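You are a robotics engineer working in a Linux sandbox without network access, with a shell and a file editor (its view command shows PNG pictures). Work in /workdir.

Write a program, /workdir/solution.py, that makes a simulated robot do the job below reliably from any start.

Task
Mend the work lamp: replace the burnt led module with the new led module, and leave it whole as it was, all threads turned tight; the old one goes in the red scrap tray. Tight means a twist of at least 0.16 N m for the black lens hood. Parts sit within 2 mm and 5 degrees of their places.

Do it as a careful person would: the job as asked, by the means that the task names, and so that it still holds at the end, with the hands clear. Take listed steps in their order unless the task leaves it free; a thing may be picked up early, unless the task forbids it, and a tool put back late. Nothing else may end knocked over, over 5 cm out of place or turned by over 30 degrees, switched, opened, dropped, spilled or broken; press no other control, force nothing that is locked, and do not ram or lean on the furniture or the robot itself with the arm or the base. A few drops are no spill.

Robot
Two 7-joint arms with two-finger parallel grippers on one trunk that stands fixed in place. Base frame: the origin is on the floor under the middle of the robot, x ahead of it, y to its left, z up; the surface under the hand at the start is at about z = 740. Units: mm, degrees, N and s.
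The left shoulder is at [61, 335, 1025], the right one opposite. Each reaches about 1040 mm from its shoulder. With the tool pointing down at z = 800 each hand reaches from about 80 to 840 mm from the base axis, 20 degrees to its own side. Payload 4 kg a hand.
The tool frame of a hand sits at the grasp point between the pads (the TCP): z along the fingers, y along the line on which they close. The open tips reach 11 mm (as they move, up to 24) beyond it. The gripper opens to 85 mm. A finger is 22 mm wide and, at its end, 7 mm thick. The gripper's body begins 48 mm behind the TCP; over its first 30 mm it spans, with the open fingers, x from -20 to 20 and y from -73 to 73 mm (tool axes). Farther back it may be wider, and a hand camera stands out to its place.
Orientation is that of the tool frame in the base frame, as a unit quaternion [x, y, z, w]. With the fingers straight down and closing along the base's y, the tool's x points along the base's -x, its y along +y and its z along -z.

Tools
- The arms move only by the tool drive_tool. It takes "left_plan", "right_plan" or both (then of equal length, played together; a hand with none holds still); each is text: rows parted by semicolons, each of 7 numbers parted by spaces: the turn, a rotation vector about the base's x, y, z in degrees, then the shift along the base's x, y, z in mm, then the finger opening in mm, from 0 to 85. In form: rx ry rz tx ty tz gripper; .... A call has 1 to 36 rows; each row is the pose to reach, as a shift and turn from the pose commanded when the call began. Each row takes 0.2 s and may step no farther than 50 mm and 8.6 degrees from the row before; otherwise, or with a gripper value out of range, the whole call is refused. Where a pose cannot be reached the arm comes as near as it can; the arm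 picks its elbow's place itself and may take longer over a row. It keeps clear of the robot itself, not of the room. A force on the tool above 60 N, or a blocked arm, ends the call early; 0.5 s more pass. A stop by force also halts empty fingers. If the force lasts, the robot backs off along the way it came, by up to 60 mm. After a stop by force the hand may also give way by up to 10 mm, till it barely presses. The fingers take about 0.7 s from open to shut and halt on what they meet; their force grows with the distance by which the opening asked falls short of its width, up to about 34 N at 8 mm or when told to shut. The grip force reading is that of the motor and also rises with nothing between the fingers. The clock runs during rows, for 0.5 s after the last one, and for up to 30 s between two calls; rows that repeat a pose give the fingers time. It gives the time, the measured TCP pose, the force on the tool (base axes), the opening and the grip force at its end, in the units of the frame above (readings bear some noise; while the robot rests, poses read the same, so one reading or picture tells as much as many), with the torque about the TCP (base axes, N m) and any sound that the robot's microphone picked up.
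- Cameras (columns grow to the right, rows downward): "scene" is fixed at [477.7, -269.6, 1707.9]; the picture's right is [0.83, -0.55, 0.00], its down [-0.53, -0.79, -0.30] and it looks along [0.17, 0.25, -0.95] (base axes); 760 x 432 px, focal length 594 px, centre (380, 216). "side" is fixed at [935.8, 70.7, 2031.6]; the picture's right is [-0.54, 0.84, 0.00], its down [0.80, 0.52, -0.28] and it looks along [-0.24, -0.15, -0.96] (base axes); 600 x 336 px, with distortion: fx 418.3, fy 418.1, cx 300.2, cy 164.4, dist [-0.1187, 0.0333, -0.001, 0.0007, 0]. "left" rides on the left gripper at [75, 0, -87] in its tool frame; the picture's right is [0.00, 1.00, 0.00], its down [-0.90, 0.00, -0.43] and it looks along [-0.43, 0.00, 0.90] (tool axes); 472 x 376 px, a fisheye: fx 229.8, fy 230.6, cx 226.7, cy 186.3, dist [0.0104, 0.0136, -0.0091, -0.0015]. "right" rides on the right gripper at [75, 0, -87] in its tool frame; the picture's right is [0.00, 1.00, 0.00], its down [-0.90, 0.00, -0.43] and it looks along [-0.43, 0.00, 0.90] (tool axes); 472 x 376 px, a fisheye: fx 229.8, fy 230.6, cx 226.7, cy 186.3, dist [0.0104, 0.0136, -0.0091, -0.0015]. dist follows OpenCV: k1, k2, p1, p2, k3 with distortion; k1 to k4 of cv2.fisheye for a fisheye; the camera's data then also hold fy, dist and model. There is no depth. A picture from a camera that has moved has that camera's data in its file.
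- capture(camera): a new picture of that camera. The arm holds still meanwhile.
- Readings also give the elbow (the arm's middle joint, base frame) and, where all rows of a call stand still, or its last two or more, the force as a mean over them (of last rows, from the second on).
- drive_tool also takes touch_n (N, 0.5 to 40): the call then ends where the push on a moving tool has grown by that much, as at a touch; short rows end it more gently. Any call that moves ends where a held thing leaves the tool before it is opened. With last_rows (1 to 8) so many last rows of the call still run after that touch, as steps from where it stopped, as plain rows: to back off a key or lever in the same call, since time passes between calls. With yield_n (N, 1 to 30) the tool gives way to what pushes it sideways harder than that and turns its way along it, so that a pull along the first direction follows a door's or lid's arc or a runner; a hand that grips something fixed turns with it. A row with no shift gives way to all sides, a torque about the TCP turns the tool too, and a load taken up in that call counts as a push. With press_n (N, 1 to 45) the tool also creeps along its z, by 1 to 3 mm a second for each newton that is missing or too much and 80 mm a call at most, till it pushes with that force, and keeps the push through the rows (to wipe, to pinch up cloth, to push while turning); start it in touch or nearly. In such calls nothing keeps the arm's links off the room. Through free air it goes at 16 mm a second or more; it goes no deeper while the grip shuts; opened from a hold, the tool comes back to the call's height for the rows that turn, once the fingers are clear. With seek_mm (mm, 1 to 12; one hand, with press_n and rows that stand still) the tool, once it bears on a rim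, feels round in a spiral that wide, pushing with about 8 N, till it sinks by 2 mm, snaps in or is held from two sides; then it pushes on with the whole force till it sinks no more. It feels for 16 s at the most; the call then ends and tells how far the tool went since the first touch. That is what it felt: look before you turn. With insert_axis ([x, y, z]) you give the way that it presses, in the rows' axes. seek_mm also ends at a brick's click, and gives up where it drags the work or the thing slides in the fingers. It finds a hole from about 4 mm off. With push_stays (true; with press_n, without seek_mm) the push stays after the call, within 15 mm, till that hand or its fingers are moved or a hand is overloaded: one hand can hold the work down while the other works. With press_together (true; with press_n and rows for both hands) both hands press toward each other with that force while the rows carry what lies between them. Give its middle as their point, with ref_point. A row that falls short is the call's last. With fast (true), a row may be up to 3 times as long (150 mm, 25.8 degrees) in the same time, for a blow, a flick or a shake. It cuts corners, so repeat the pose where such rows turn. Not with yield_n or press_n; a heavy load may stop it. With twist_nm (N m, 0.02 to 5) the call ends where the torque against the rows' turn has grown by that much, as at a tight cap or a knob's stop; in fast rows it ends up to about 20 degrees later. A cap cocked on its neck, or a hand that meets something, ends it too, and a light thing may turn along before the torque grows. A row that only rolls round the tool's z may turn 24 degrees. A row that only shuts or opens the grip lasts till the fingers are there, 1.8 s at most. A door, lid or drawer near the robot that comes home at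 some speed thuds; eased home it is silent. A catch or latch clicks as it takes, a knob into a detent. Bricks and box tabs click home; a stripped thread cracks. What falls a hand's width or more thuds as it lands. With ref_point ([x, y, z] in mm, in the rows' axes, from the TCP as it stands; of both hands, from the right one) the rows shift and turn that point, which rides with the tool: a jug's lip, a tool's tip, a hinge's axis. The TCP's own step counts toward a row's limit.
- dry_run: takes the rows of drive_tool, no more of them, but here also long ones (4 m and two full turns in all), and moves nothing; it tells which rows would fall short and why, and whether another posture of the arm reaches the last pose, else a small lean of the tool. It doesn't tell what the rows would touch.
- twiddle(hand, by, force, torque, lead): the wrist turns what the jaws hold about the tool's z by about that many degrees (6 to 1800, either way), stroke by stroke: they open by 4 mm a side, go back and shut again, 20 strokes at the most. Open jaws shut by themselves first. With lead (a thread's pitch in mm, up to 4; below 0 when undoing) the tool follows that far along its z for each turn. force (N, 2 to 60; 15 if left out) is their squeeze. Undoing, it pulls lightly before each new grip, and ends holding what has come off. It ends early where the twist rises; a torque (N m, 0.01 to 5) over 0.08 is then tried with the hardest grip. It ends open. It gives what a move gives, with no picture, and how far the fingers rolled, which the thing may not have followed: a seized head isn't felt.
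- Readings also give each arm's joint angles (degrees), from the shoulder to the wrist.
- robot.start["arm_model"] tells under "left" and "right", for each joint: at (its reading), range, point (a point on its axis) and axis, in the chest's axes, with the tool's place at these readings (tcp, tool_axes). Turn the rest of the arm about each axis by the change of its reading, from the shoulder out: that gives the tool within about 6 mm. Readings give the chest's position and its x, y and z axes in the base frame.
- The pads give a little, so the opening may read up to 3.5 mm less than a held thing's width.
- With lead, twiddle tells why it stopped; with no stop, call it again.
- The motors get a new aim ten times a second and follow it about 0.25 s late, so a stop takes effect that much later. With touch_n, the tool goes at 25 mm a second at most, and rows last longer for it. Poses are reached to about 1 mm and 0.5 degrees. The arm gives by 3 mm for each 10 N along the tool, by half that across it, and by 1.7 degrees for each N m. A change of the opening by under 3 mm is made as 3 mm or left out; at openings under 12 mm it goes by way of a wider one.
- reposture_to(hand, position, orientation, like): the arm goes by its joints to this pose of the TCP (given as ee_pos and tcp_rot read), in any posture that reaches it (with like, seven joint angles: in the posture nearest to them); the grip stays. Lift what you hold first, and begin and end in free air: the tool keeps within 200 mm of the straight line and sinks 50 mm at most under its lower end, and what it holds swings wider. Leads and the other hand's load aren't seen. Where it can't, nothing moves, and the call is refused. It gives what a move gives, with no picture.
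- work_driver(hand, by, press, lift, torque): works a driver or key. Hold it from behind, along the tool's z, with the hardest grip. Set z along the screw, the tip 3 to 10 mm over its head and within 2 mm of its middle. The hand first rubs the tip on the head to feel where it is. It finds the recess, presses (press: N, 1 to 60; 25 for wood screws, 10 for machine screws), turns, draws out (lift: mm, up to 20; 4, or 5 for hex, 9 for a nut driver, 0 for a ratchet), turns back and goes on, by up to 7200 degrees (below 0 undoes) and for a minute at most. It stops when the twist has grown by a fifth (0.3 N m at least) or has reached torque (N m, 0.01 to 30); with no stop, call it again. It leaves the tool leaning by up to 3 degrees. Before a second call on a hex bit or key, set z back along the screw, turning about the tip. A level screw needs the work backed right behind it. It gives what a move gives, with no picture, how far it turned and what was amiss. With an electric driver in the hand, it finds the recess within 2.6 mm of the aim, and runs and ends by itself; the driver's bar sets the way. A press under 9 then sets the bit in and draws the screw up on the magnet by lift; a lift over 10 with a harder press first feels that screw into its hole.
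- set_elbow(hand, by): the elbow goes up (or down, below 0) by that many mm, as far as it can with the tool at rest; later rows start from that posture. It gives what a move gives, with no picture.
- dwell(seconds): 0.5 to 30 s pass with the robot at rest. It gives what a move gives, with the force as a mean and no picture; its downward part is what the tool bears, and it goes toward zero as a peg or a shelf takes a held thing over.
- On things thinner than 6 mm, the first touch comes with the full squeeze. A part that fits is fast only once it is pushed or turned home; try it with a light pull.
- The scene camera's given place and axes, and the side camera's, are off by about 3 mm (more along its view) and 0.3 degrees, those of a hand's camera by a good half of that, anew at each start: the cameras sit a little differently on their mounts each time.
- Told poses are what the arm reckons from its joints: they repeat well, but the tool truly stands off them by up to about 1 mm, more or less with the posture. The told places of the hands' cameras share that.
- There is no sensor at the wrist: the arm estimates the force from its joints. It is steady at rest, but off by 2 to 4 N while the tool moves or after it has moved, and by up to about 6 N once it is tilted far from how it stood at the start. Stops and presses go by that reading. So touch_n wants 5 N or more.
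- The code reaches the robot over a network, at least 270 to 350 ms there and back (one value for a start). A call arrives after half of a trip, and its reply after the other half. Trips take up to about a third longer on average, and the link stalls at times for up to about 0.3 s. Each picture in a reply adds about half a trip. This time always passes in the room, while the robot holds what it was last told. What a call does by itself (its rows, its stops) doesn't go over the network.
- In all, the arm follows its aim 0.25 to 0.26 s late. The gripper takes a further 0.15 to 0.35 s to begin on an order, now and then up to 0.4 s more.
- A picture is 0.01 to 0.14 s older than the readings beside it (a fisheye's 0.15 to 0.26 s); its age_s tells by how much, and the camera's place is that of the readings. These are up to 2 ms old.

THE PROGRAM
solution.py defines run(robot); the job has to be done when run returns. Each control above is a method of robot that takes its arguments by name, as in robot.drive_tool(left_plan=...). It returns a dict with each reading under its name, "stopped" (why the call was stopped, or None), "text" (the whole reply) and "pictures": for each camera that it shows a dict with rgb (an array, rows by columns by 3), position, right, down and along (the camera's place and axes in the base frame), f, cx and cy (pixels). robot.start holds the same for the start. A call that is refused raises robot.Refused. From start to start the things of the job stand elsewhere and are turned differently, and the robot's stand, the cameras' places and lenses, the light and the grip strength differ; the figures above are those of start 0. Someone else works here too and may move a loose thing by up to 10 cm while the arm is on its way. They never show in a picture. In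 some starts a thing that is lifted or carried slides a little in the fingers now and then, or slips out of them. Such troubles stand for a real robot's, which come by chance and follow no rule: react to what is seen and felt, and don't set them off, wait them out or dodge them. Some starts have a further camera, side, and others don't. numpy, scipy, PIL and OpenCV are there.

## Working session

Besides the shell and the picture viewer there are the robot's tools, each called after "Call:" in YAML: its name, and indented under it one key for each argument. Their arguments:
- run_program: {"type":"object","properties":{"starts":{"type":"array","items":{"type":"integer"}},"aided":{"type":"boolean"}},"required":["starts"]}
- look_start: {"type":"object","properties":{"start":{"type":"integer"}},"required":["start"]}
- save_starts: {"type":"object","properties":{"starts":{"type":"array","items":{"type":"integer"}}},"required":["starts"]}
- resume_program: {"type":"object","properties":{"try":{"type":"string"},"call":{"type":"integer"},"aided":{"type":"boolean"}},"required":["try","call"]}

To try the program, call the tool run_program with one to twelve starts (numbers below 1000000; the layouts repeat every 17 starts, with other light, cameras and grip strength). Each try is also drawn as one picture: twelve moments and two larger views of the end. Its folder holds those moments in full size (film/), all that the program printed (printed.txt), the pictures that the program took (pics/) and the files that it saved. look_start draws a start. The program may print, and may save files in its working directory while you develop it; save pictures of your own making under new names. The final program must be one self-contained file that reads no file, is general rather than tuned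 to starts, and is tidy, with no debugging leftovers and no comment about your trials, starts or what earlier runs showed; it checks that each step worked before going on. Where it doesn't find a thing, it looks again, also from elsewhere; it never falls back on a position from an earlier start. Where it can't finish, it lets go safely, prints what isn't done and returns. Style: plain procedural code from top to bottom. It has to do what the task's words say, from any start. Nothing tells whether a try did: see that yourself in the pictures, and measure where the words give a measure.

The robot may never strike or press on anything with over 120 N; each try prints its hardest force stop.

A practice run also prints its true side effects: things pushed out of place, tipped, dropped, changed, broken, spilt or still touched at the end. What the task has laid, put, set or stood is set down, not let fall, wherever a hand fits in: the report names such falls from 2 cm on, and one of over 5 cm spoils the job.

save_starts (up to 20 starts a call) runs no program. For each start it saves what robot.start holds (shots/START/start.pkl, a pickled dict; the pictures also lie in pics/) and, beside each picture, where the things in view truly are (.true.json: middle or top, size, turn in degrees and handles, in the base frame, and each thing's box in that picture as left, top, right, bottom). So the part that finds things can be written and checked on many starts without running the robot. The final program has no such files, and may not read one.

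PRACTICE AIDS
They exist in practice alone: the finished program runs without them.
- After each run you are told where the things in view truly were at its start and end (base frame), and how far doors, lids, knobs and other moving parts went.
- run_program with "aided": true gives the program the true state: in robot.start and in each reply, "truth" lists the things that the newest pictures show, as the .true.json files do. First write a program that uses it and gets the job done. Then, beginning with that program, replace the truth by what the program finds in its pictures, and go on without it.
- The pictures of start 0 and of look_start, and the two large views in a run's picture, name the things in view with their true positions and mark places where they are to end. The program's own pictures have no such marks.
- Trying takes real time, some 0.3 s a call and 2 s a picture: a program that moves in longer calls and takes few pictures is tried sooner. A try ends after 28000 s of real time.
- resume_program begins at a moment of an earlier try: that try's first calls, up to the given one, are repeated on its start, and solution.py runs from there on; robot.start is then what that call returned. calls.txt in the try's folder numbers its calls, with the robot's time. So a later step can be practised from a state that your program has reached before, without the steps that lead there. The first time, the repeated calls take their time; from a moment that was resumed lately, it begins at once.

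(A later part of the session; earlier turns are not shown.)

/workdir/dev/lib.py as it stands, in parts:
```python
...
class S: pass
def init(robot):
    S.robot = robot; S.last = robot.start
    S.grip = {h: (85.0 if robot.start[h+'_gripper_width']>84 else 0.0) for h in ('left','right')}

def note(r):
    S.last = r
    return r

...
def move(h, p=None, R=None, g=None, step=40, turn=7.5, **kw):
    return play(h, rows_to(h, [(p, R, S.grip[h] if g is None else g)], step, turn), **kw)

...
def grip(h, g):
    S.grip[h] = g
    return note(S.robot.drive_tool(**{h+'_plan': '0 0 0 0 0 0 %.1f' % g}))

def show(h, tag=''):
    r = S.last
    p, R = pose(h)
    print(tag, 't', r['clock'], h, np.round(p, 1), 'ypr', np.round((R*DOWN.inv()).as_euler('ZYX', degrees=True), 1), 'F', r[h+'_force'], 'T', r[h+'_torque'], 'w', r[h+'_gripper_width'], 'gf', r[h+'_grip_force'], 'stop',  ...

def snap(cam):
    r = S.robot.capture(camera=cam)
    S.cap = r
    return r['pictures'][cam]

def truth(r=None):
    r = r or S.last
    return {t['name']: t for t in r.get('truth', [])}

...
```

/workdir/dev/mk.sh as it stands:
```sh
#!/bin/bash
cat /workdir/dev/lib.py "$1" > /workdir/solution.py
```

View /workdir/dev/m.png

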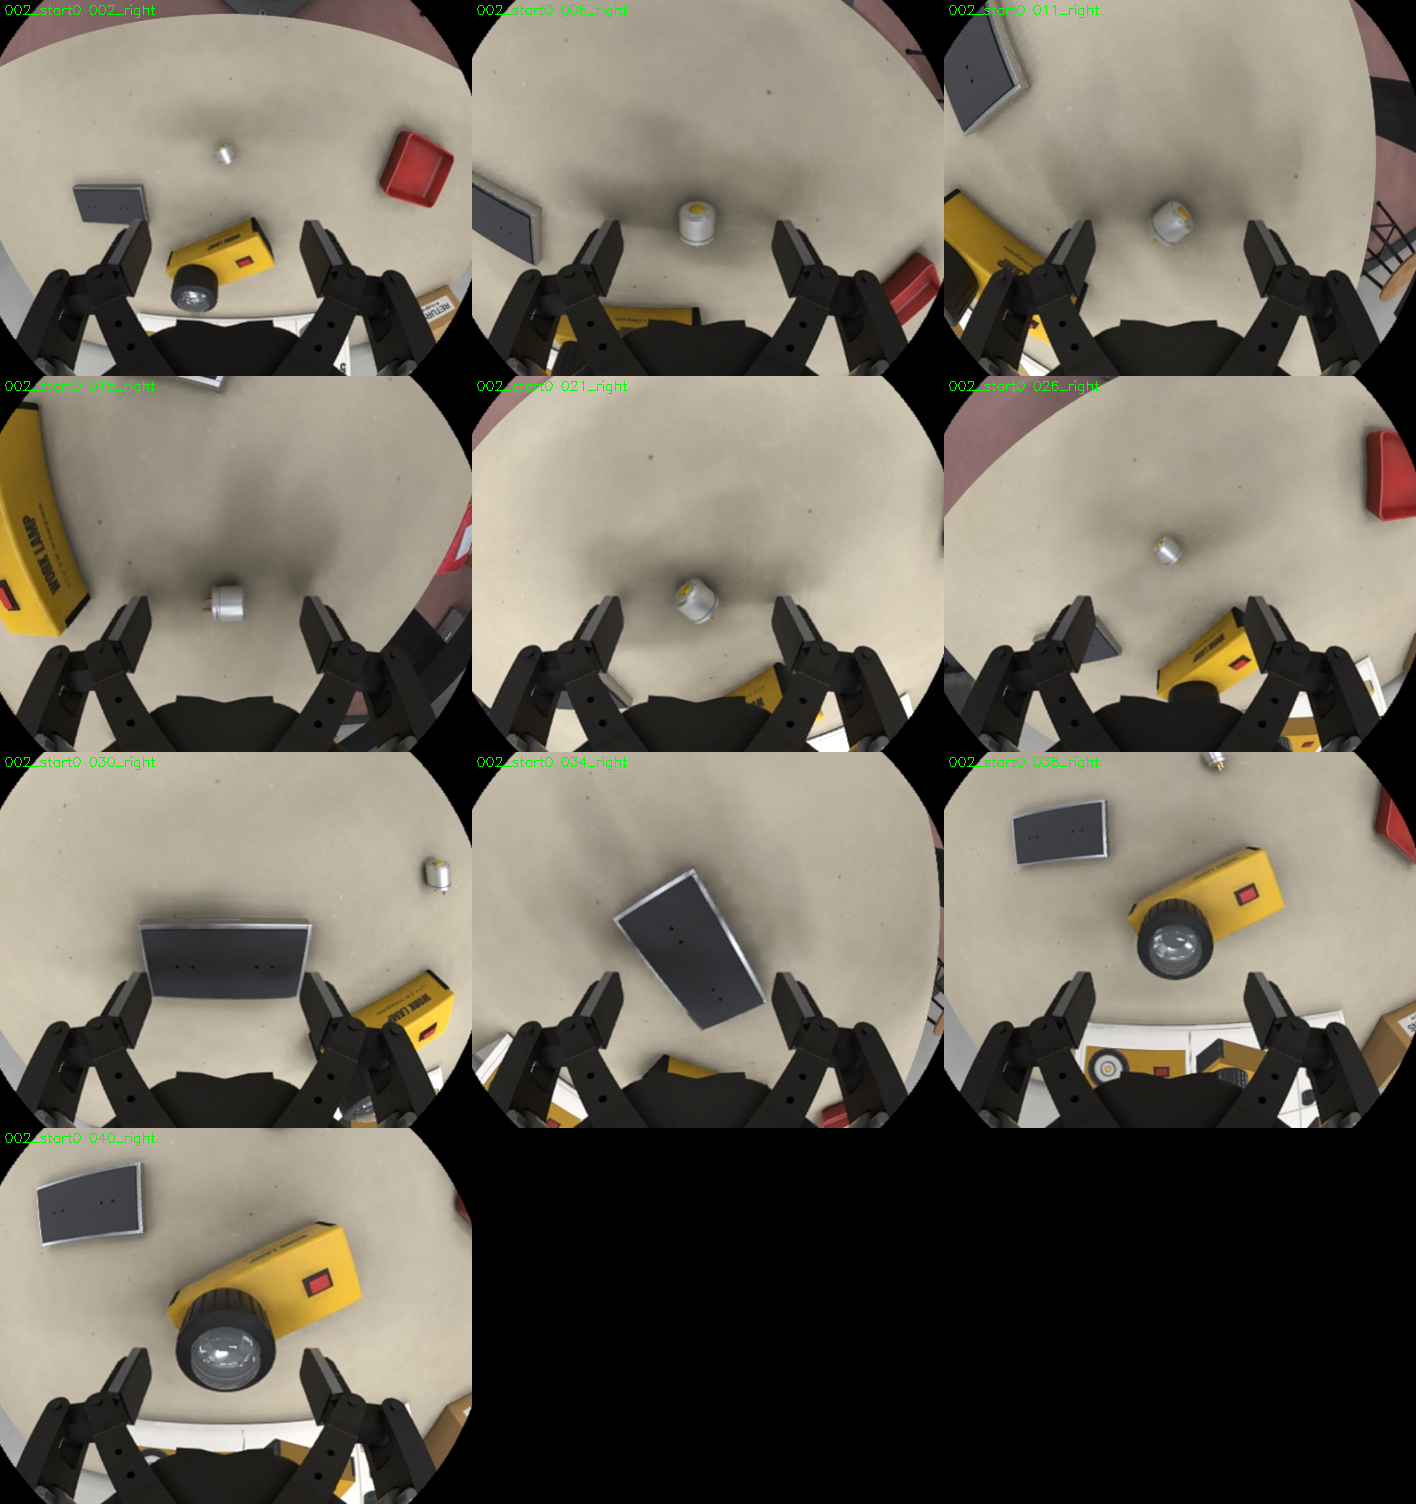

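View /workdir/dev/m2.png

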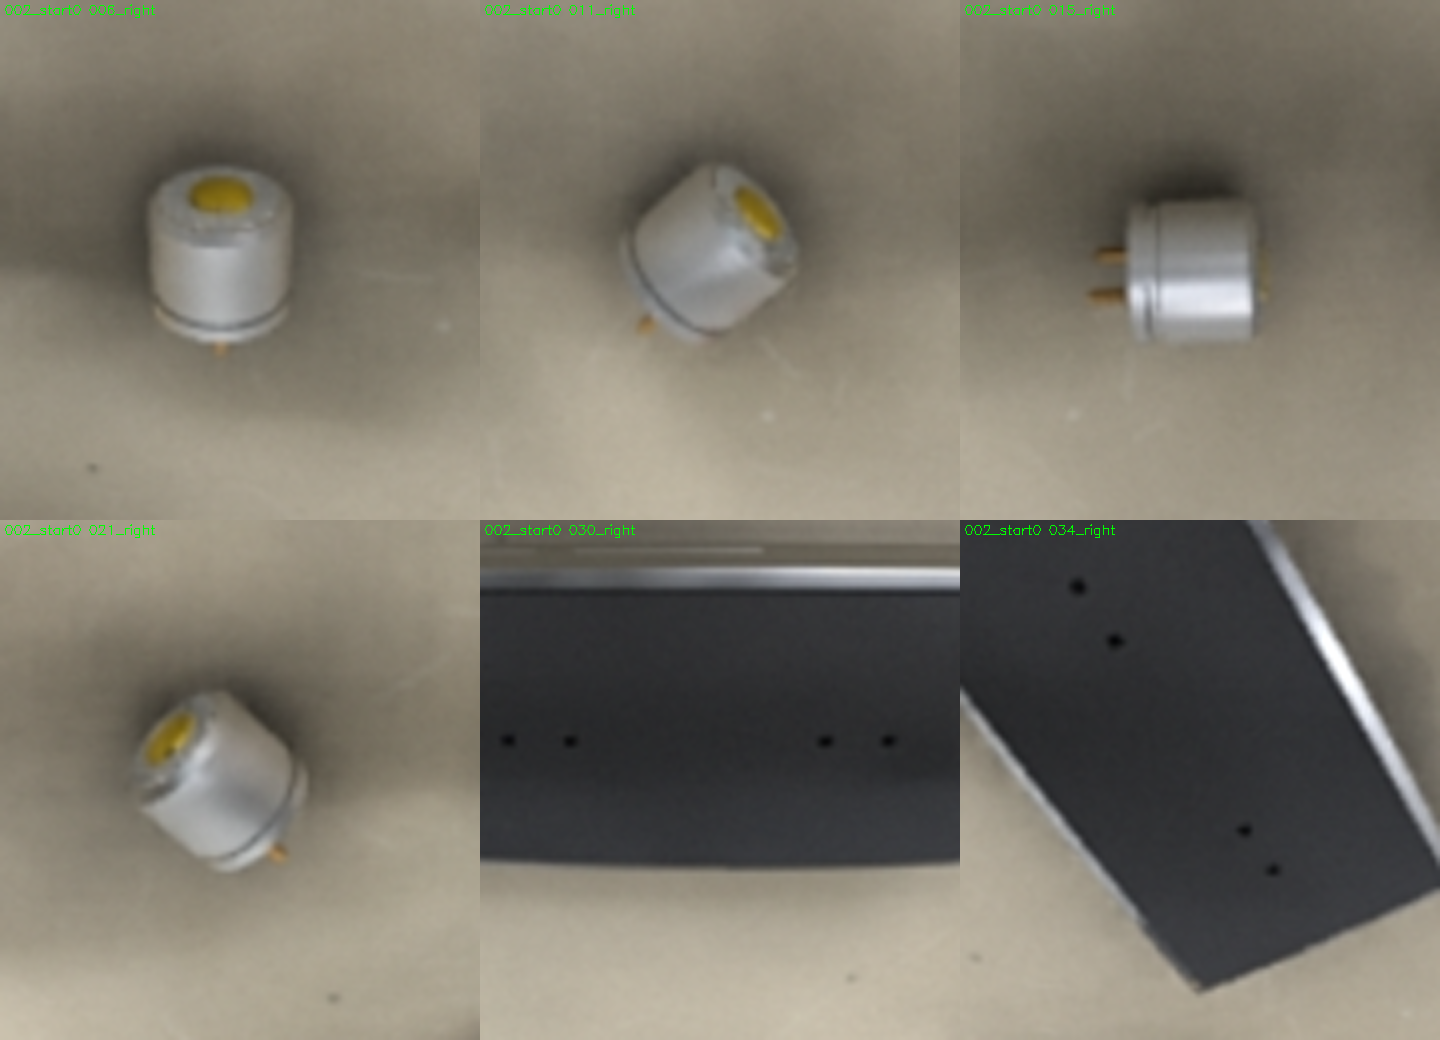

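```bash
cd /workdir; cat > dev/kin.py <<'E'
import numpy as np, pickle
from scipy.spatial.transform import Rotation as Rot
from scipy.optimize import least_squares
st=pickle.load(open('/workdir/shots/0/start.pkl','rb'))
DOWN = Rot.from_quat([0, 1, 0, 0])
def orient(yaw=0, tilt=0):
    return Rot.from_euler('z', yaw, degrees=True) * Rot.from_euler('y', -tilt, degrees=True) * DOWN
def fk(h,q):
    m=st['arm_model'][h]; R=np.eye(3); t=np.zeros(3); pts=[]; ax=[]
    for i in range(7):
        a=np.array(m['axis'][i]); p=np.array(m['point'][i]); a=a/np.linalg.norm(a)
        pts.append(R@p+t); ax.append(R@a)
        Q=Rot.from_rotvec(a*np.radians(q[i]-m['at'][i])).as_matrix()
        t=t+R@(p-Q@p); R=R@Q
    c=np.array(st['chest position'])
    return R@np.array(m['tcp'])+t+c, R@np.array(m['tool_axes']).T, np.array(pts)+c, np.array(ax)
def ik(h,p,R,q0,n=60):
    q=np.array(q0,float); Rm=R.as_matrix()
    for _ in range(n):
        x,X,pts,ax=fk(h,q)
        e=np.r_[(p-x)/300,Rot.from_matrix(Rm@X.T).as_rotvec()]
        J=np.vstack([np.cross(ax,x-pts).T/300,ax.T])
        dq=J.T@np.linalg.solve(J@J.T+1e-3*np.eye(6),e)
        q+=np.degrees(dq*min(1,0.2/max(1e-9,np.abs(dq).max())))
        if np.abs(e).max()<1e-4: break
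    return q,np.abs(e).max(),pts
if __name__=='__main__':
    np.set_printoptions(precision=0,suppress=True,linewidth=160)
    print(fk('right',[50.0, 53.7, 65.7, 75.6, -48.0, 80.0, -166.3])[:3])
    for h,name,z,yaws,tilt in (('left','hold',775,(-290,-270,-250),-60),('right','insert',795,(250,270,290),-68),('right','vert',795,(90,),0),('right','ins2',795,(70,90,110),35)):
      for x,y in ((450,-170),(450,130),(600,0),(740,-170),(740,130)):
        for yaw in yaws:
            q=np.array(st['arm_model'][h]['at']); p0=fk(h,q)[0]
            for s in np.linspace(0,1,25):
                q,e,pts=ik(h,p0+(np.array([x,y,z])-p0)*s,orient(yaw*s,tilt*s),q)
            print(name,x,y,yaw,q,round(e,3),'elbow',pts[3],'wrist',pts[5])
E
python3 dev/kin.py
```

```text
(array([ 588., -143.,  900.]), array([[-1., -0., -0.],
       [-0.,  1., -0.],
       [ 0., -0., -1.]]), array([[  60., -330.,  897.],
       [  64., -333., 1025.],
       [ 178., -208., 1149.],
       [ 287.,  -73., 1269.],
       [ 487., -118., 1228.],
       [ 588., -142., 1210.],
       [ 588., -143., 1042.]]))
hold 450 -170 -290 [ -4.  87. -66.  83. 194. -30. 265.] 0.0 elbow [ 478.  366. 1049.] wrist [541.  82. 930.]
hold 450 -170 -270 [ -4.  81. -58. 102. 206.   5. 239.] 0.0 elbow [ 474.  366. 1093.] wrist [450.  98. 930.]
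hold 450 -170 -250 [ 12.  69. -39. 115. 194.  41. 221.] 0.0 elbow [ 444.  253. 1179.] wrist [358.  82. 930.]
hold 450 130 -290 [-43.  91. -71.  96. 207. -52. 271.] 0.0 elbow [ 363.  622. 1025.] wrist [542. 382. 930.]
hold 450 130 -270 [-52.  94. -72. 113. 226. -29. 245.] 0.0 elbow [ 309.  669. 1004.] wrist [450. 398. 930.]
hold 450 130 -250 [-39.  70. -38. 131. 245.  27. 211.] 0.0 elbow [ 363.  581. 1173.] wrist [358. 382. 930.]
hold 600 0 -290 [-13.  87. -60.  57. 183. -63. 283.] 0.0 elbow [ 466.  436. 1050.] wrist [692. 252. 930.]
hold 600 0 -270 [-25.  88. -67.  82. 197. -31. 263.] 0.0 elbow [ 438.  513. 1043.] wrist [600. 268. 930.]
hold 600 0 -250 [-25.  81. -59. 102. 210.   4. 235.] 0.0 elbow [ 434.  510. 1093.] wrist [508. 252. 930.]
hold 740 -170 -290 [ 17.  93. -12.   8. 135. -81. 280.] 0.199 elbow [456. 203. 966.] wrist [753. 101. 940.]
hold 740 -170 -270 [ 14.  92. -35.  19. 152. -60. 273.] 0.0 elbow [ 469.  232. 1017.] wrist [740.  98. 930.]
hold 740 -170 -250 [  4.  85. -54.  57. 171. -16. 261.] 0.0 elbow [ 478.  309. 1065.] wrist [648.  82. 930.]
hold 740 130 -290 [  -6.   95.  -43.    7.  169. -100.  290.] 0.114 elbow [475. 356. 963.] wrist [788. 382. 937.]
hold 740 130 -270 [-19.  89. -54.  40. 175. -68. 282.] 0.0 elbow [ 455.  475. 1038.] wrist [740. 398. 930.]
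hold 740 130 -250 [-31.  88. -65.  71. 190. -31. 265.] 0.0 elbow [ 414.  556. 1046.] wrist [648. 382. 930.]
insert 450 -170 250 [  25.   89.   64.  130.   71. -138.   -2.] 0.0 elbow [ 446. -162. 1026.] wrist [ 352. -440.  911.]
insert 450 -170 270 [  16.   76.   51.  112.   91. -117.    1.] 0.0 elbow [ 455. -225. 1123.] wrist [ 450. -457.  911.]
insert 450 -170 290 [  11.   72.   39.   94.  107. -108.   -5.] 0.0 elbow [ 455. -262. 1153.] wrist [ 548. -440.  911.]
insert 450 130 250 [  77.   88.   65.  124.   19. -106.  -58.] 0.0 elbow [ 160.   79. 1031.] wrist [ 352. -140.  911.]
insert 450 130 270 [  61.   81.   59.  109.   44. -112.  -40.] 0.0 elbow [ 266.   32. 1082.] wrist [ 450. -157.  911.]
insert 450 130 290 [  49.   77.   49.   89.   68. -107.  -32.] 0.0 elbow [ 337.  -27. 1115.] wrist [ 548. -140.  911.]
insert 600 0 250 [  41.   76.   52.  105.   47. -101.  -38.] 0.0 elbow [ 377.  -69. 1118.] wrist [ 502. -270.  911.]
insert 600 0 270 [ 26.  74.  40.  84.  72. -98. -34.] 0.0 elbow [ 426. -156. 1138.] wrist [ 600. -287.  911.]
insert 600 0 290 [ 16.  78.  26.  57.  94. -99. -42.] 0.0 elbow [ 458. -225. 1109.] wrist [ 698. -270.  911.]
insert 740 -170 250 [  1.  73.  24.  71.  79. -83. -42.] 0.0 elbow [ 463. -327. 1144.] wrist [ 642. -440.  911.]
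insert 740 -170 270 [ -9.  84.   8.  35. 107. -91. -58.] 0.0 elbow [ 473. -398. 1066.] wrist [ 740. -457.  911.]
insert 740 -170 290 [  -9.  101.  -10.   -7.  129. -112.  -73.] 0.159 elbow [ 472. -403.  980.] wrist [ 778. -443.  921.]
insert 740 130 250 [ 31.  75.  28.  66.  59. -64. -52.] 0.0 elbow [ 414. -127. 1128.] wrist [ 642. -140.  911.]
insert 740 130 270 [ 17.  86.  13.  30.  92. -72. -69.] 0.0 elbow [ 463. -212. 1049.] wrist [ 740. -157.  911.]
insert 740 130 290 [ 14.  95.  -3.   6. 117. -88. -77.] 0.193 elbow [ 463. -235.  950.] wrist [ 766. -155.  922.]
vert 450 -170 90 [ 48.  41.  39. 111. -38.  42. -77.] 0.0 elbow [ 248. -127. 1342.] wrist [ 450. -170. 1105.]
vert 450 130 90 [  69.   59.   42.   70.  -39.   65. -115.] 0.0 elbow [ 195.    5. 1240.] wrist [ 450.  130. 1104.]
vert 600 0 90 [  48.   62.   41.   61.  -39.   69. -100.] 0.0 elbow [ 313.  -56. 1220.] wrist [ 600.   -0. 1104.]
vert 740 -170 90 [ 23.  71.  42.  35. -40.  81. -90.] 0.0 elbow [ 430. -177. 1155.] wrist [ 740. -170. 1104.]
vert 740 130 90 [  34.   83.   91.   -2.  -91.   93. -126.] 0.186 elbow [ 392.  -76. 1068.] wrist [ 665.   79. 1099.]
ins2 450 -170 70 [ 21.  41.  30. 130. -92.  52. -23.] 0.0 elbow [ 324. -237. 1339.] wrist [ 389. -337. 1048.]
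ins2 450 -170 90 [ 16.  43.  27. 118. -72.  57. -24.] 0.0 elbow [ 341. -256. 1329.] wrist [ 450. -348. 1048.]
ins2 450 -170 110 [ 15.  47.  24. 106. -57.  64. -23.] 0.0 elbow [ 359. -255. 1311.] wrist [ 511. -337. 1048.]
ins2 450 130 70 [  60.   47.   27.  109. -102.   34.  -62.] 0.0 elbow [ 220.  -67. 1312.] wrist [ 389.  -37. 1048.]
ins2 450 130 90 [ 50.  49.  22. 100. -83.  44. -59.] 0.0 elbow [ 268.  -90. 1301.] wrist [ 450.  -48. 1048.]
ins2 450 130 110 [ 45.  53.  21.  88. -67.  57. -56.] 0.0 elbow [ 303.  -96. 1277.] wrist [ 511.  -37. 1048.]
ins2 600 0 70 [ 35.  51.  27.  95. -83.  46. -64.] 0.0 elbow [ 333. -144. 1285.] wrist [ 539. -167. 1048.]
ins2 600 0 90 [ 29.  56.  25.  82. -69.  59. -60.] 0.0 elbow [ 367. -165. 1260.] wrist [ 600. -178. 1048.]
ins2 600 0 110 [ 25.  62.  23.  66. -58.  73. -56.] 0.0 elbow [ 398. -176. 1222.] wrist [ 661. -167. 1048.]
ins2 740 -170 70 [ 13.  63.  30.  67. -71.  64. -71.] 0.0 elbow [ 427. -253. 1216.] wrist [ 679. -337. 1048.]
ins2 740 -170 90 [  7.  70.  27.  46. -62.  80. -67.] 0.0 elbow [ 454. -286. 1165.] wrist [ 740. -348. 1048.]
ins2 740 -170 110 [  1.  85.  29.   7. -62. 101. -71.] 0.018 elbow [ 480. -347. 1027.] wrist [ 794. -338. 1049.]
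ins2 740 130 70 [  36.   72.   34.   44.  -70.   57. -105.] 0.0 elbow [ 390. -101. 1152.] wrist [ 679.  -37. 1048.]
ins2 740 130 90 [  23.   87.   34.    1.  -67.   79. -110.] 0.003 elbow [ 450. -173. 1041.] wrist [ 739.  -48. 1048.]
ins2 740 130 110 [ 23.  86.  45.   5. -80.  88. -90.] 0.159 elbow [ 458. -193. 1023.] wrist [ 741.  -59. 1044.]
```

View /workdir/runs/002_start0/film.png

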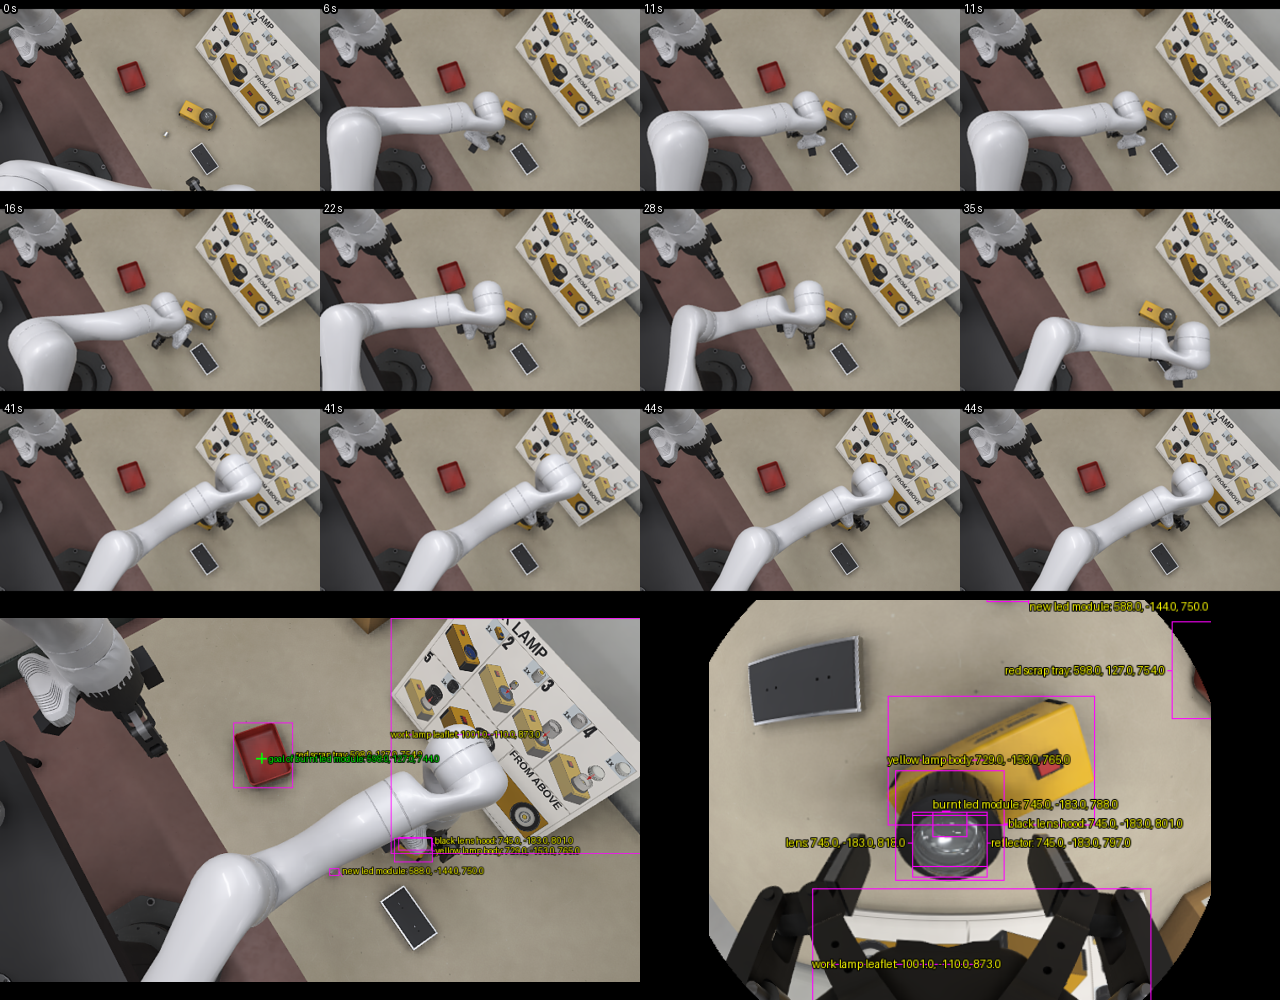

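```bash
cd /workdir; cat > dev/k2.py <<'E'
from kin import *
np.set_printoptions(precision=0,suppress=True,linewidth=160)
for h,name,z,yaws,tilt in (('left','hold',775,(-290,-270,-250),-60),('left','holdB',775,(-110,-90,-70),35),('right','insert',795,(250,270,290),-68),('right','pick2',750,(250,270,290,200,180),-55)):
  for x,y in ((450,-170),(450,130),(600,0),(700,-170),(650,100)):
    for yaw in yaws:
        q=np.array(st['arm_model'][h]['at']); p0=fk(h,q)[0]
        for s in np.linspace(0,1,15):
            q,e,pts=ik(h,p0,orient(yaw*s,0),q)
        for s in np.linspace(0,1,15):
            q,e,pts=ik(h,p0+(np.array([x,y,z])-p0)*s,orient(yaw,tilt*s),q)
        print(name,x,y,yaw,q,round(e,3),'elbow',pts[3],'wrist',pts[5])
E
cd dev; python3 k2.py
```

```text
hold 450 -170 -290 [ -6. 108. -97.  83.  67.  48. 411.] 0.0 elbow [458. 384. 900.] wrist [542.  82. 930.]
hold 450 -170 -270 [ -9.  96. -77. 102. 110.  19. 347.] 0.0 elbow [472. 406. 988.] wrist [450.  98. 930.]
hold 450 -170 -250 [ -4.  96. -74. 115. 161.  44. 285.] 0.0 elbow [478. 366. 991.] wrist [358.  82. 930.]
hold 450 130 -290 [-44. 113. -99.  95.  59.  72. 426.] 0.0 elbow [333. 608. 866.] wrist [542. 382. 930.]
hold 450 130 -270 [-54. 111. -90. 113.  72.  50. 405.] 0.0 elbow [280. 657. 878.] wrist [450. 398. 930.]
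hold 450 130 -250 [-56.  97. -71. 130. 124.  21. 342.] 0.0 elbow [284. 683. 979.] wrist [358. 382. 930.]
hold 600 0 -290 [ -15.  107. -105.   57.   55.   75.  438.] 0.0 elbow [446. 447. 907.] wrist [692. 252. 930.]
hold 600 0 -270 [-26. 108. -97.  82.  66.  49. 411.] 0.0 elbow [414. 520. 899.] wrist [600. 268. 930.]
hold 600 0 -250 [-29.  93. -74. 101. 109.  15. 347.] 0.0 elbow [ 422.  544. 1007.] wrist [508. 252. 930.]
hold 700 -170 -290 [  22.   97. -121.   -4.   58.   85.  459.] 0.107 elbow [461. 218. 960.] wrist [748.  94. 933.]
hold 700 -170 -270 [   4.  104. -106.   40.   59.   53.  426.] 0.0 elbow [469. 312. 928.] wrist [700.  98. 930.]
hold 700 -170 -250 [ -3.  98. -83.  67.  82.  21. 374.] 0.0 elbow [476. 364. 975.] wrist [608.  82. 930.]
hold 650 100 -290 [ -17.  104. -107.   40.   52.   89.  450.] 0.0 elbow [447. 462. 926.] wrist [742. 352. 930.]
hold 650 100 -270 [ -31.  109. -103.   70.   59.   62.  426.] 0.0 elbow [395. 550. 897.] wrist [650. 368. 930.]
hold 650 100 -250 [-40. 104. -88.  92.  76.  33. 393.] 0.0 elbow [367. 601. 930.] wrist [558. 352. 930.]
holdB 450 -170 -110 [ 11.  69. -52.  80.  24.  35. 239.] 0.0 elbow [ 445.  264. 1181.] wrist [ 511.   -3. 1028.]
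holdB 450 -170 -90 [ 15.  60. -42.  93.  27.  14. 212.] 0.0 elbow [ 412.  240. 1237.] wrist [ 450.    8. 1029.]
holdB 450 -170 -70 [ 33.  51. -19. 102.  31.  -3. 177.] 0.0 elbow [ 336.  159. 1293.] wrist [ 389.   -3. 1029.]
holdB 450 130 -110 [-28.  63. -54. 104.  21.  38. 265.] 0.0 elbow [ 385.  514. 1218.] wrist [ 511.  297. 1028.]
holdB 450 130 -90 [-30.  58. -50. 116.  20.  17. 249.] 0.0 elbow [ 364.  512. 1251.] wrist [ 450.  308. 1028.]
holdB 450 130 -70 [-23.  51. -41. 128.  21.  -6. 227.] 0.0 elbow [ 355.  463. 1293.] wrist [ 389.  297. 1028.]
holdB 600 0 -110 [ -6.  75. -55.  64.  21.  57. 262.] 0.0 elbow [ 461.  382. 1142.] wrist [ 661.  167. 1028.]
holdB 600 0 -90 [ -9.  68. -51.  80.  22.  35. 241.] 0.0 elbow [ 443.  401. 1184.] wrist [ 600.  178. 1028.]
holdB 600 0 -70 [ -5.  60. -42.  93.  25.  15. 215.] 0.0 elbow [ 421.  371. 1237.] wrist [ 539.  167. 1029.]
holdB 700 -170 -110 [ 30.  92. -75. -10.  39.  88. 269.] 0.093 elbow [ 444.  157. 1026.] wrist [ 724.   14. 1027.]
holdB 700 -170 -90 [ 19.  84. -52.  25.  21.  61. 242.] 0.0 elbow [ 458.  203. 1074.] wrist [ 700.    8. 1028.]
holdB 700 -170 -70 [ 16.  75. -44.  49.  26.  37. 212.] 0.0 elbow [ 452.  225. 1136.] wrist [ 639.   -3. 1029.]
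holdB 650 100 -110 [-13.  77. -55.  54.  20.  68. 272.] 0.0 elbow [ 457.  427. 1124.] wrist [ 711.  267. 1028.]
holdB 650 100 -90 [-18.  71. -53.  72.  19.  46. 253.] 0.0 elbow [ 434.  461. 1165.] wrist [ 650.  278. 1028.]
holdB 650 100 -70 [-18.  65. -47.  87.  22.  25. 230.] 0.0 elbow [ 416.  456. 1210.] wrist [ 589.  267. 1028.]
insert 450 -170 250 [-42.  68. -28. 128. -90.  41. 193.] 0.0 elbow [ 344. -597. 1183.] wrist [ 352. -440.  911.]
insert 450 -170 270 [-35.  66. -24. 110. -55.  52. 162.] 0.0 elbow [ 371. -553. 1200.] wrist [ 450. -457.  911.]
insert 450 -170 290 [-25.  68. -20.  92. -39.  70. 150.] 0.0 elbow [ 410. -498. 1187.] wrist [ 548. -440.  911.]
insert 450 130 250 [  17.   65.  -22.  122. -146.   60.  201.] 0.0 elbow [ 426. -226. 1204.] wrist [ 352. -140.  911.]
insert 450 130 270 [ -11.   82.  -55.  107. -103.   14.  193.] 0.0 elbow [ 467. -415. 1090.] wrist [ 450. -157.  911.]
insert 450 130 290 [  1.  73. -35.  87. -53.  45. 140.] 0.0 elbow [ 462. -326. 1149.] wrist [ 548. -140.  911.]
insert 600 0 250 [ -24.   79.  -50.  103. -104.   19.  189.] 0.0 elbow [ 434. -502. 1112.] wrist [ 502. -270.  911.]
insert 600 0 270 [-13.  73. -32.  83. -57.  47. 139.] 0.0 elbow [ 450. -427. 1149.] wrist [ 600. -287.  911.]
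insert 600 0 290 [ -4.  79. -24.  55. -42.  75. 127.] 0.0 elbow [ 471. -366. 1106.] wrist [ 698. -270.  911.]
insert 700 -170 250 [-27.  73. -30.  80. -61.  47. 139.] 0.0 elbow [ 414. -520. 1150.] wrist [ 602. -440.  911.]
insert 700 -170 270 [-19.  80. -21.  51. -46.  75. 125.] 0.0 elbow [ 449. -471. 1100.] wrist [ 700. -457.  911.]
insert 700 -170 290 [ -8. 101. -26.  -5. -36. 114. 109.] 0.058 elbow [ 471. -408.  979.] wrist [ 777. -440.  914.]
insert 650 100 250 [-16.  95. -73.  88. -63.  -6. 157.] 0.0 elbow [ 459. -458.  995.] wrist [ 552. -170.  911.]
insert 650 100 270 [ -1.  78. -33.  66. -54.  46. 127.] 0.0 elbow [ 470. -344. 1116.] wrist [ 650. -187.  911.]
insert 650 100 290 [  8.  90. -25.  26. -42.  82. 111.] 0.0 elbow [ 477. -274. 1031.] wrist [ 748. -170.  911.]
pick2 450 -170 250 [ -42.   69.  -36.  129. -107.   22.  205.] 0.0 elbow [ 348. -595. 1180.] wrist [ 363. -408.  928.]
pick2 450 -170 270 [-32.  64. -27. 113. -52.  36. 157.] 0.0 elbow [ 375. -538. 1211.] wrist [ 450. -424.  927.]
pick2 450 -170 290 [-22.  65. -20.  97. -35.  56. 148.] 0.0 elbow [ 410. -477. 1207.] wrist [ 537. -408.  927.]
pick2 450 -170 200 [  -6.   88.  -39.  153.   -6. -109.   43.] 0.0 elbow [ 477. -381. 1041.] wrist [ 212. -257.  927.]
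pick2 450 -170 180 [ 43.  68.  -7. 147. -41. -85. -20.] 0.0 elbow [ 348.  -68. 1183.] wrist [ 197. -170.  928.]
pick2 450 130 250 [ -7.  93. -70. 117. -23. -42. 106.] 0.0 elbow [ 476. -391. 1008.] wrist [ 363. -108.  927.]
pick2 450 130 270 [ -8.  84. -61. 104. -55.  -7. 143.] 0.0 elbow [ 472. -399. 1077.] wrist [ 450. -124.  927.]
pick2 450 130 290 [  6.  71. -33.  87. -45.  36. 130.] 0.0 elbow [ 454. -294. 1168.] wrist [ 537. -108.  927.]
pick2 450 130 200 [ 75.  60.  10. 113. -50. -44.   0.] 0.0 elbow [ 162.   19. 1237.] wrist [212.  43. 928.]
pick2 450 130 180 [109.  81.  63.  99. -29.  13. -63.] 0.0 elbow [ -70.   66. 1082.] wrist [197. 130. 928.]
pick2 600 0 250 [-23.  83. -60. 100. -55.  -6. 141.] 0.0 elbow [ 439. -503. 1080.] wrist [ 513. -238.  927.]
pick2 600 0 270 [ -8.  71. -30.  82. -48.  38. 129.] 0.0 elbow [ 451. -394. 1166.] wrist [ 600. -254.  927.]
pick2 600 0 290 [ -1.  76. -22.  59. -36.  66. 123.] 0.0 elbow [ 468. -341. 1128.] wrist [ 687. -238.  927.]
pick2 600 0 200 [ 22.  63. -23. 115. -26. -58.  24.] 0.0 elbow [ 407. -194. 1220.] wrist [362. -87. 928.]
pick2 600 0 180 [ 73.  66.  36. 108. -43. -22. -20.] 0.0 elbow [ 178.   39. 1190.] wrist [347.  -0. 928.]
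pick2 700 -170 250 [-23.  71. -27.  79. -52.  38. 128.] 0.0 elbow [ 423. -489. 1165.] wrist [ 613. -408.  927.]
pick2 700 -170 270 [-16.  77. -19.  54. -40.  67. 122.] 0.0 elbow [ 453. -445. 1121.] wrist [ 700. -424.  927.]
pick2 700 -170 290 [ -6.  98. -19.  -0. -31. 106. 112.] 0.004 elbow [ 474. -380.  968.] wrist [ 784. -408.  928.]
pick2 700 -170 200 [-20.  73. -46. 111. -12. -48.  56.] 0.0 elbow [ 434. -476. 1151.] wrist [ 462. -257.  927.]
pick2 700 -170 180 [ 21.  60.  -2. 110. -26. -47.   8.] 0.0 elbow [ 402. -206. 1237.] wrist [ 446. -170.  928.]
pick2 650 100 250 [ -6.  80. -52.  84. -49.   2. 122.] 0.0 elbow [ 470. -379. 1106.] wrist [ 563. -138.  927.]
pick2 650 100 270 [  4.  76. -28.  64. -45.  41. 115.] 0.0 elbow [ 466. -305. 1132.] wrist [ 650. -154.  927.]
pick2 650 100 290 [ 11.  86. -21.  30. -35.  75. 109.] 0.0 elbow [ 473. -254. 1053.] wrist [ 737. -138.  927.]
pick2 650 100 200 [ 44.  63.  -0.  95. -35. -36.  16.] 0.0 elbow [ 332.  -75. 1219.] wrist [412.  13. 928.]
pick2 650 100 180 [ 81.  80.  57.  85. -35.   5. -42.] 0.0 elbow [ 131.   79. 1095.] wrist [397. 100. 928.]
```

```bash
cd /workdir; cat > dev/e2.py <<'E'
def run(robot):
    init(robot)
    T = truth()
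    b = T['yellow lamp body']; c = np.array(b['centre']); yaw = b['yaw']
    d = np.array([np.cos(np.radians(yaw)), np.sin(np.radians(yaw)), 0])
    s = c + 34*d
    # left hold
    Rl = orient(yaw+180, -60)
    pl = c - 48*d; pl[2] = 764
    move('left', None, orient(yaw+180))
    move('left', pl + [0, 0, 130] - 40*d, Rl); show('left')
    snap('left')
    move('left', pl + [0, 0, 30]- 20*d, Rl); 
    move('left', pl, Rl, step=15); show('left')
    snap('left'); snap('scene'); snap('side')
    grip('left', 0); show('left')
    snap('left')
    # right to hood
    move('right', [s[0], s[1]-100, 950], orient(90))
    move('right', [s[0], s[1], 870], orient(90)); snap('right')
    move('right', [s[0], s[1], 809], orient(90), step=15); show('right'); snap('right'); snap('scene'); snap('left')
    grip('right', 40); show('right')
    for i in range(3):
        r = note(robot.twiddle(hand='right', by=-720, force=40, lead=-2))
        print(r['text']); show('right')
        snap('left'); snap('scene')
        if r['right_gripper_width'] < 60: break
E
dev/mk.sh dev/e2.py
```

```text
(no output)
```

Call:
run_program:
  starts: [12]
  aided: true

```text
start 12: the program ran to its end; ended at 27 s after 21 calls; force stops 0; side effects: hl body is still touched; picture: runs/003_start12/film.png
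truly, at the start (base frame, mm): yellow lamp body middle [501.0, -2.0, 765.0], turned -91.0 degrees; reflector middle [500.0, -36.0, 797.0], turned -91.0 degrees; lens middle [500.0, -36.0, 818.0], turned -91.0 degrees; new led module middle [480.0, -205.0, 750.0], turned -57.0 degrees; black lens hood middle [500.0, -36.0, 801.0], turned -91.0 degrees; burnt led module middle [500.0, -36.0, 788.0], turned -91.0 degrees; scrap tray top [624.0, 236.0, 744.0], turned -115.0 degrees; red scrap tray middle [624.0, 236.0, 754.0], turned -115.0 degrees; work lamp leaflet middle [779.0, -95.0, 873.0], turned -78.0 degrees
truly, at the end (base frame, mm): yellow lamp body middle [502.0, -1.0, 765.0], turned -91.0 degrees; reflector middle [502.0, -34.0, 797.0], turned -91.0 degrees; lens middle [502.0, -34.0, 819.0], turned -91.0 degrees; new led module middle [480.0, -205.0, 750.0], turned -57.0 degrees; black lens hood middle [502.0, -35.0, 801.0], turned -91.0 degrees; burnt led module middle [502.0, -35.0, 788.0], turned -91.0 degrees; scrap tray top [624.0, 236.0, 744.0], turned -115.0 degrees; red scrap tray middle [624.0, 236.0, 754.0], turned -115.0 degrees; work lamp leaflet middle [779.0, -95.0, 873.0], turned -78.0 degrees
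 t 5.7 left [502.7  87.4 894.5] ypr [88.1 60.  -0.8] F [-0.6, 1.6, 1.4] T [0.04, -0.07, -0.36] w 85.1 gf 0.1 stop None
 t 9.1 left [501.6  45.5 763.8] ypr [89.3 60.2  0.5] F [-0.2, 3.2, 1.6] T [-0.13, -0.18, -0.39] w 85.1 gf 0.0 stop None
 t 12.9 left [502.   45.9 764.1] ypr [89.7 60.3  0.6] F [1.7, 2.5, 1.9] T [0.08, -0.28, -0.43] w 57.9 gf 30.7 stop None
 t 19.6 right [ 495.1 -112.7  916.2] ypr [80.6 -0.1 -0.1] F [1.4, 1.0, 2.0] T [-0.14, 0.2, -0.25] w 85.1 gf 0.1 stop None
 t 22.6 right [ 495.3 -112.8  916.3] ypr [80.9 -0.1 -0.1] F [1.3, 0.5, 1.9] T [-0.01, 0.27, -0.16] w 40.8 gf 0.0 stop None
clock: 25.5
left_ee_pos: [502.9, 47.0, 764.2]
left_tcp_rot: [-0.609, 0.615, -0.352, -0.357]
left_force: [2.9, 3.2, 1.7]
left_mean force: [2.27, 4.54, 1.23]
left_torque: [0.52, -0.07, -0.37]
left_gripper_width: 57.9
left_grip_force: 30.8
left_joint angles: [-20.7, 69.4, -34.3, 103.3, -58.4, 33.3, 151.2]
left_elbow: [425.0, 474.8, 1176.1]
right_ee_pos: [495.4, -112.8, 916.3]
right_tcp_rot: [-0.649, 0.761, 0.0, 0.001]
right_force: [1.2, 0.5, 1.9]
right_mean force: [1.36, 0.46, 1.94]
right_torque: [-0.01, 0.24, -0.15]
right_gripper_width: 0.0
right_grip_force: 20.2
right_joint angles: [-6.1, 83.8, -117.4, 88.5, 83.9, 117.2, 175.5]
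right_elbow: [473.9, -389.0, 1076.0]
chest position: [-0.0, 0.0, 1024.9]
chest axes: [[1.0, 0.0, 0.0], [0.0, 1.0, 0.0], [0.0, 0.0, 1.0]]
fingers rolled: 0.0
strokes: 0
stopped: the jaws are shut, and hold nothing
 t 25.5 right [ 495.4 -112.8  916.3] ypr [80.9 -0.1 -0.1] F [1.2, 0.5, 1.9] T [-0.01, 0.24, -0.15] w 0.0 gf 20.2 stop the jaws are shut, and hold nothing
```

```bash
cd /workdir; python3 -c "
import pickle
for s in range(17):
    d=pickle.load(open(f'shots/{s}/start.pkl','rb')); print(s,d['left_joint angles'],d['right_joint angles'])
"; ls runs/003_start12/pics | grep png | tr '\n' ' '
```

```text
0 [7.5, 19.9, -30.5, 78.7, 10.0, 84.2, 142.4] [32.4, 39.5, 71.2, 84.1, -37.4, 82.8, -140.7]
1 [22.2, 23.9, -17.0, 77.4, 6.9, 79.8, 140.9] [28.9, 27.5, 65.5, 79.7, -24.9, 88.2, -145.2]
2 [10.9, 34.9, -27.6, 71.3, 15.7, 77.6, 142.4] [-35.4, 34.0, -79.7, 80.7, 33.4, 92.0, 139.2]
3 [-2.4, 31.6, -41.4, 72.9, 20.4, 82.8, 142.9] [37.7, 37.9, 74.5, 89.2, -36.7, 81.3, -140.5]
4 [-6.8, 27.0, -38.1, 78.4, 16.6, 80.1, 148.8] [-33.6, 33.0, -71.7, 87.1, 31.1, 82.6, 140.8]
5 [-29.0, 23.5, -56.1, 84.3, 19.5, 82.4, 152.6] [2.9, 19.7, -36.3, 76.6, 11.6, 87.4, 141.8]
6 [-4.2, 28.5, -34.7, 82.6, 16.4, 74.0, 148.2] [-37.6, 39.1, -68.4, 81.1, 36.2, 83.7, 150.1]
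7 [22.6, 26.9, -19.7, 78.8, 9.0, 75.9, 137.5] [45.5, 23.1, 68.9, 95.4, -21.8, 76.7, -152.8]
8 [22.5, 27.0, -19.6, 79.4, 9.0, 75.1, 137.5] [30.3, 25.4, 54.2, 84.6, -20.6, 80.5, -155.3]
9 [-36.2, 25.1, -65.4, 85.0, 22.8, 84.2, 150.7] [-9.7, 17.2, -45.8, 82.4, 12.2, 85.6, 144.3]
10 [0.1, 31.6, -38.3, 72.2, 19.2, 82.5, 143.3] [-33.4, 34.7, -77.1, 82.5, 33.6, 88.8, 138.2]
11 [-46.4, 29.9, -80.8, 87.0, 29.6, 88.0, 145.8] [13.1, 36.1, -26.7, 69.8, 15.7, 77.7, 141.5]
12 [8.5, 19.7, -27.7, 83.8, 9.2, 78.7, 143.3] [-31.1, 33.1, -69.0, 87.8, 31.2, 80.5, 140.0]
13 [7.5, 22.3, -33.2, 80.6, 12.1, 80.8, 139.3] [-20.0, 29.2, -57.0, 78.2, 24.2, 85.3, 144.5]
14 [29.5, 28.5, -11.4, 78.9, 5.6, 73.2, 138.8] [-30.5, 36.3, -55.6, 82.0, 30.1, 77.3, 153.6]
15 [3.8, 28.0, -26.6, 76.4, 12.4, 78.3, 149.8] [-38.1, 39.3, -68.0, 82.6, 36.4, 82.2, 150.0]
16 [-30.8, 42.2, -75.4, 82.2, 40.6, 86.1, 136.7] [19.8, 21.5, -17.5, 78.3, 6.5, 81.0, 142.9]
000_left.png 000_right.png 000_scene.png 000_side.png 004_left.png 007_left.png 008_scene.png 009_side.png 011_left.png 015_right.png 017_right.png 018_scene.png 019_left.png 023_left.png 024_scene.png 
```

View /workdir/runs/003_start12/film.png

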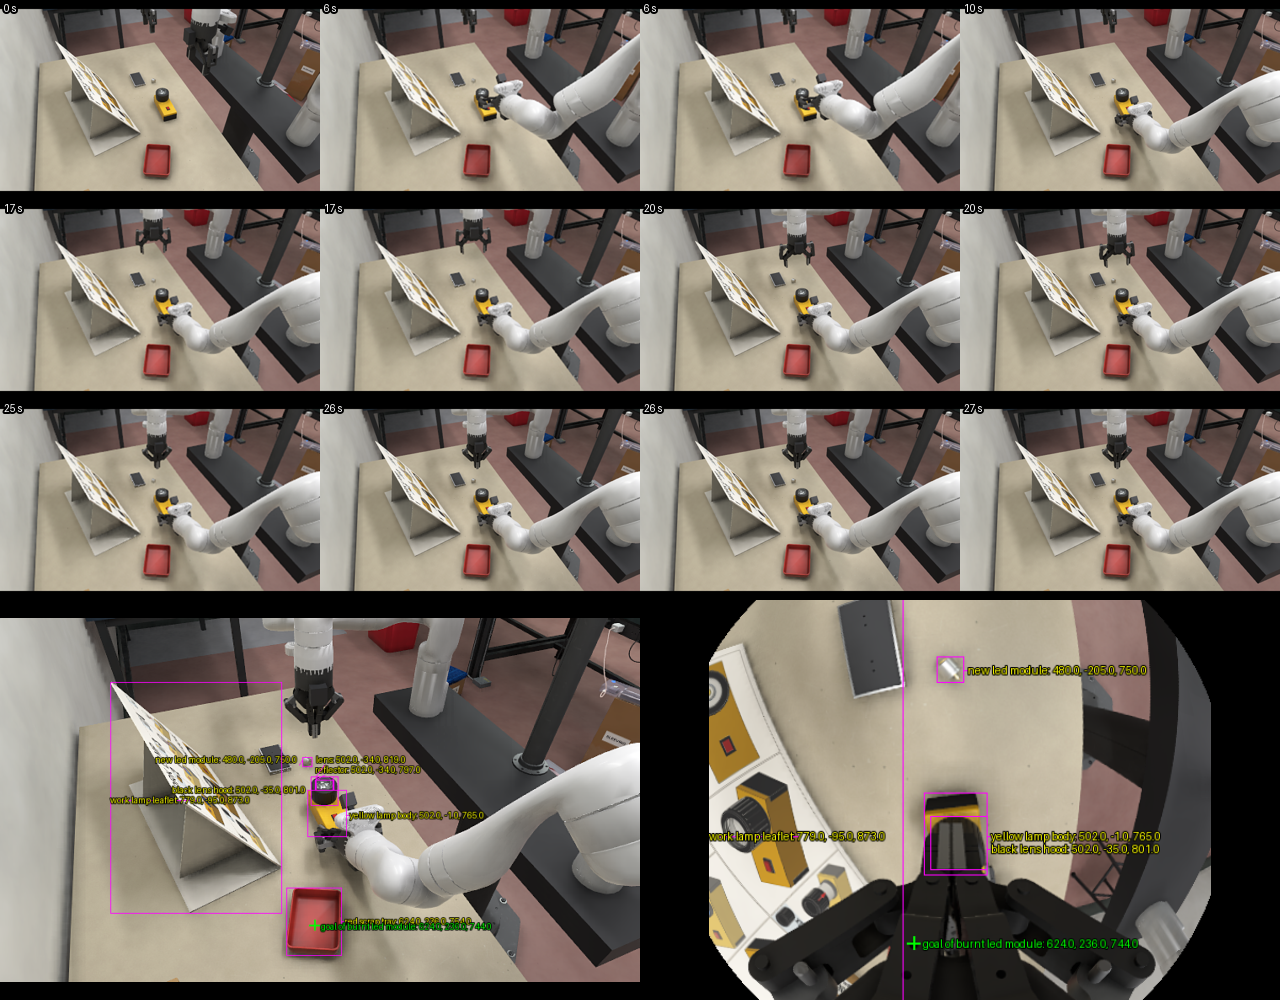

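```bash
cd /workdir; cat >> dev/lib.py <<'E'

from scipy.optimize import least_squares
def chain(h, q):
    m = S.robot.start.get('arm_model', None) or S.model
    m = m[h]; R = np.eye(3); t = np.zeros(3); pts = []
    for a, p, at, qi in zip(m['axis'], m['point'], m['at'], q):
        a = np.array(a); p = np.array(p)
        pts.append(R@p+t)
        Q = cv2.Rodrigues(a/np.linalg.norm(a)*np.radians(qi-at))[0]
        t = t+R@(p-Q@p); R = R@Q
    c = np.array([0, 0, 1024.9])
    return R@np.array(m['tcp'])+t+c, R@np.array(m['tool_axes']).T, np.array(pts)+c

def posture(h, p, R):
    m = (S.robot.start.get('arm_model', None) or S.model)[h]
    lo, hi = np.array(m['range']).T; Rm = R.as_matrix()
    def res(q):
        x, X, pts = chain(h, q)
        edge = np.maximum(0, 30-np.minimum(q-lo, hi-q))
        return np.r_[x-p, 300*cv2.Rodrigues(Rm@X.T)[0].ravel(), 0.02*q[2], 0.05*edge]
    best = min((least_squares(res, [0, 50, 0, 90, q5, 50, q7], bounds=(lo, hi), max_nfev=60) for q5 in (-60, 60) for q7 in (-110, 0, 110)), key=lambda s: s.cost)
    return best.x, np.linalg.norm(best.fun[:6])

def repost(h, p, R):
    q, e = posture(h, np.array(p, float), R)
    r = note(S.robot.reposture_to(hand=h, position=[float(v) for v in p], orientation=[float(v) for v in R.as_quat()], like=[float(v) for v in q]))
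    print('repost', h, np.round(q), round(e, 1), '->', r[h+'_joint angles'], r['stopped'])
    return r
E
sed -i "s/    move('right', \[s\[0\], s\[1\]-100, 950\], orient(90))/    repost('right', [450, -280, 1020], orient(90)); move('right', [s[0], s[1]-100, 950], orient(90))/" dev/e2.py; dev/mk.sh dev/e2.py
```

```text
(no output)
```

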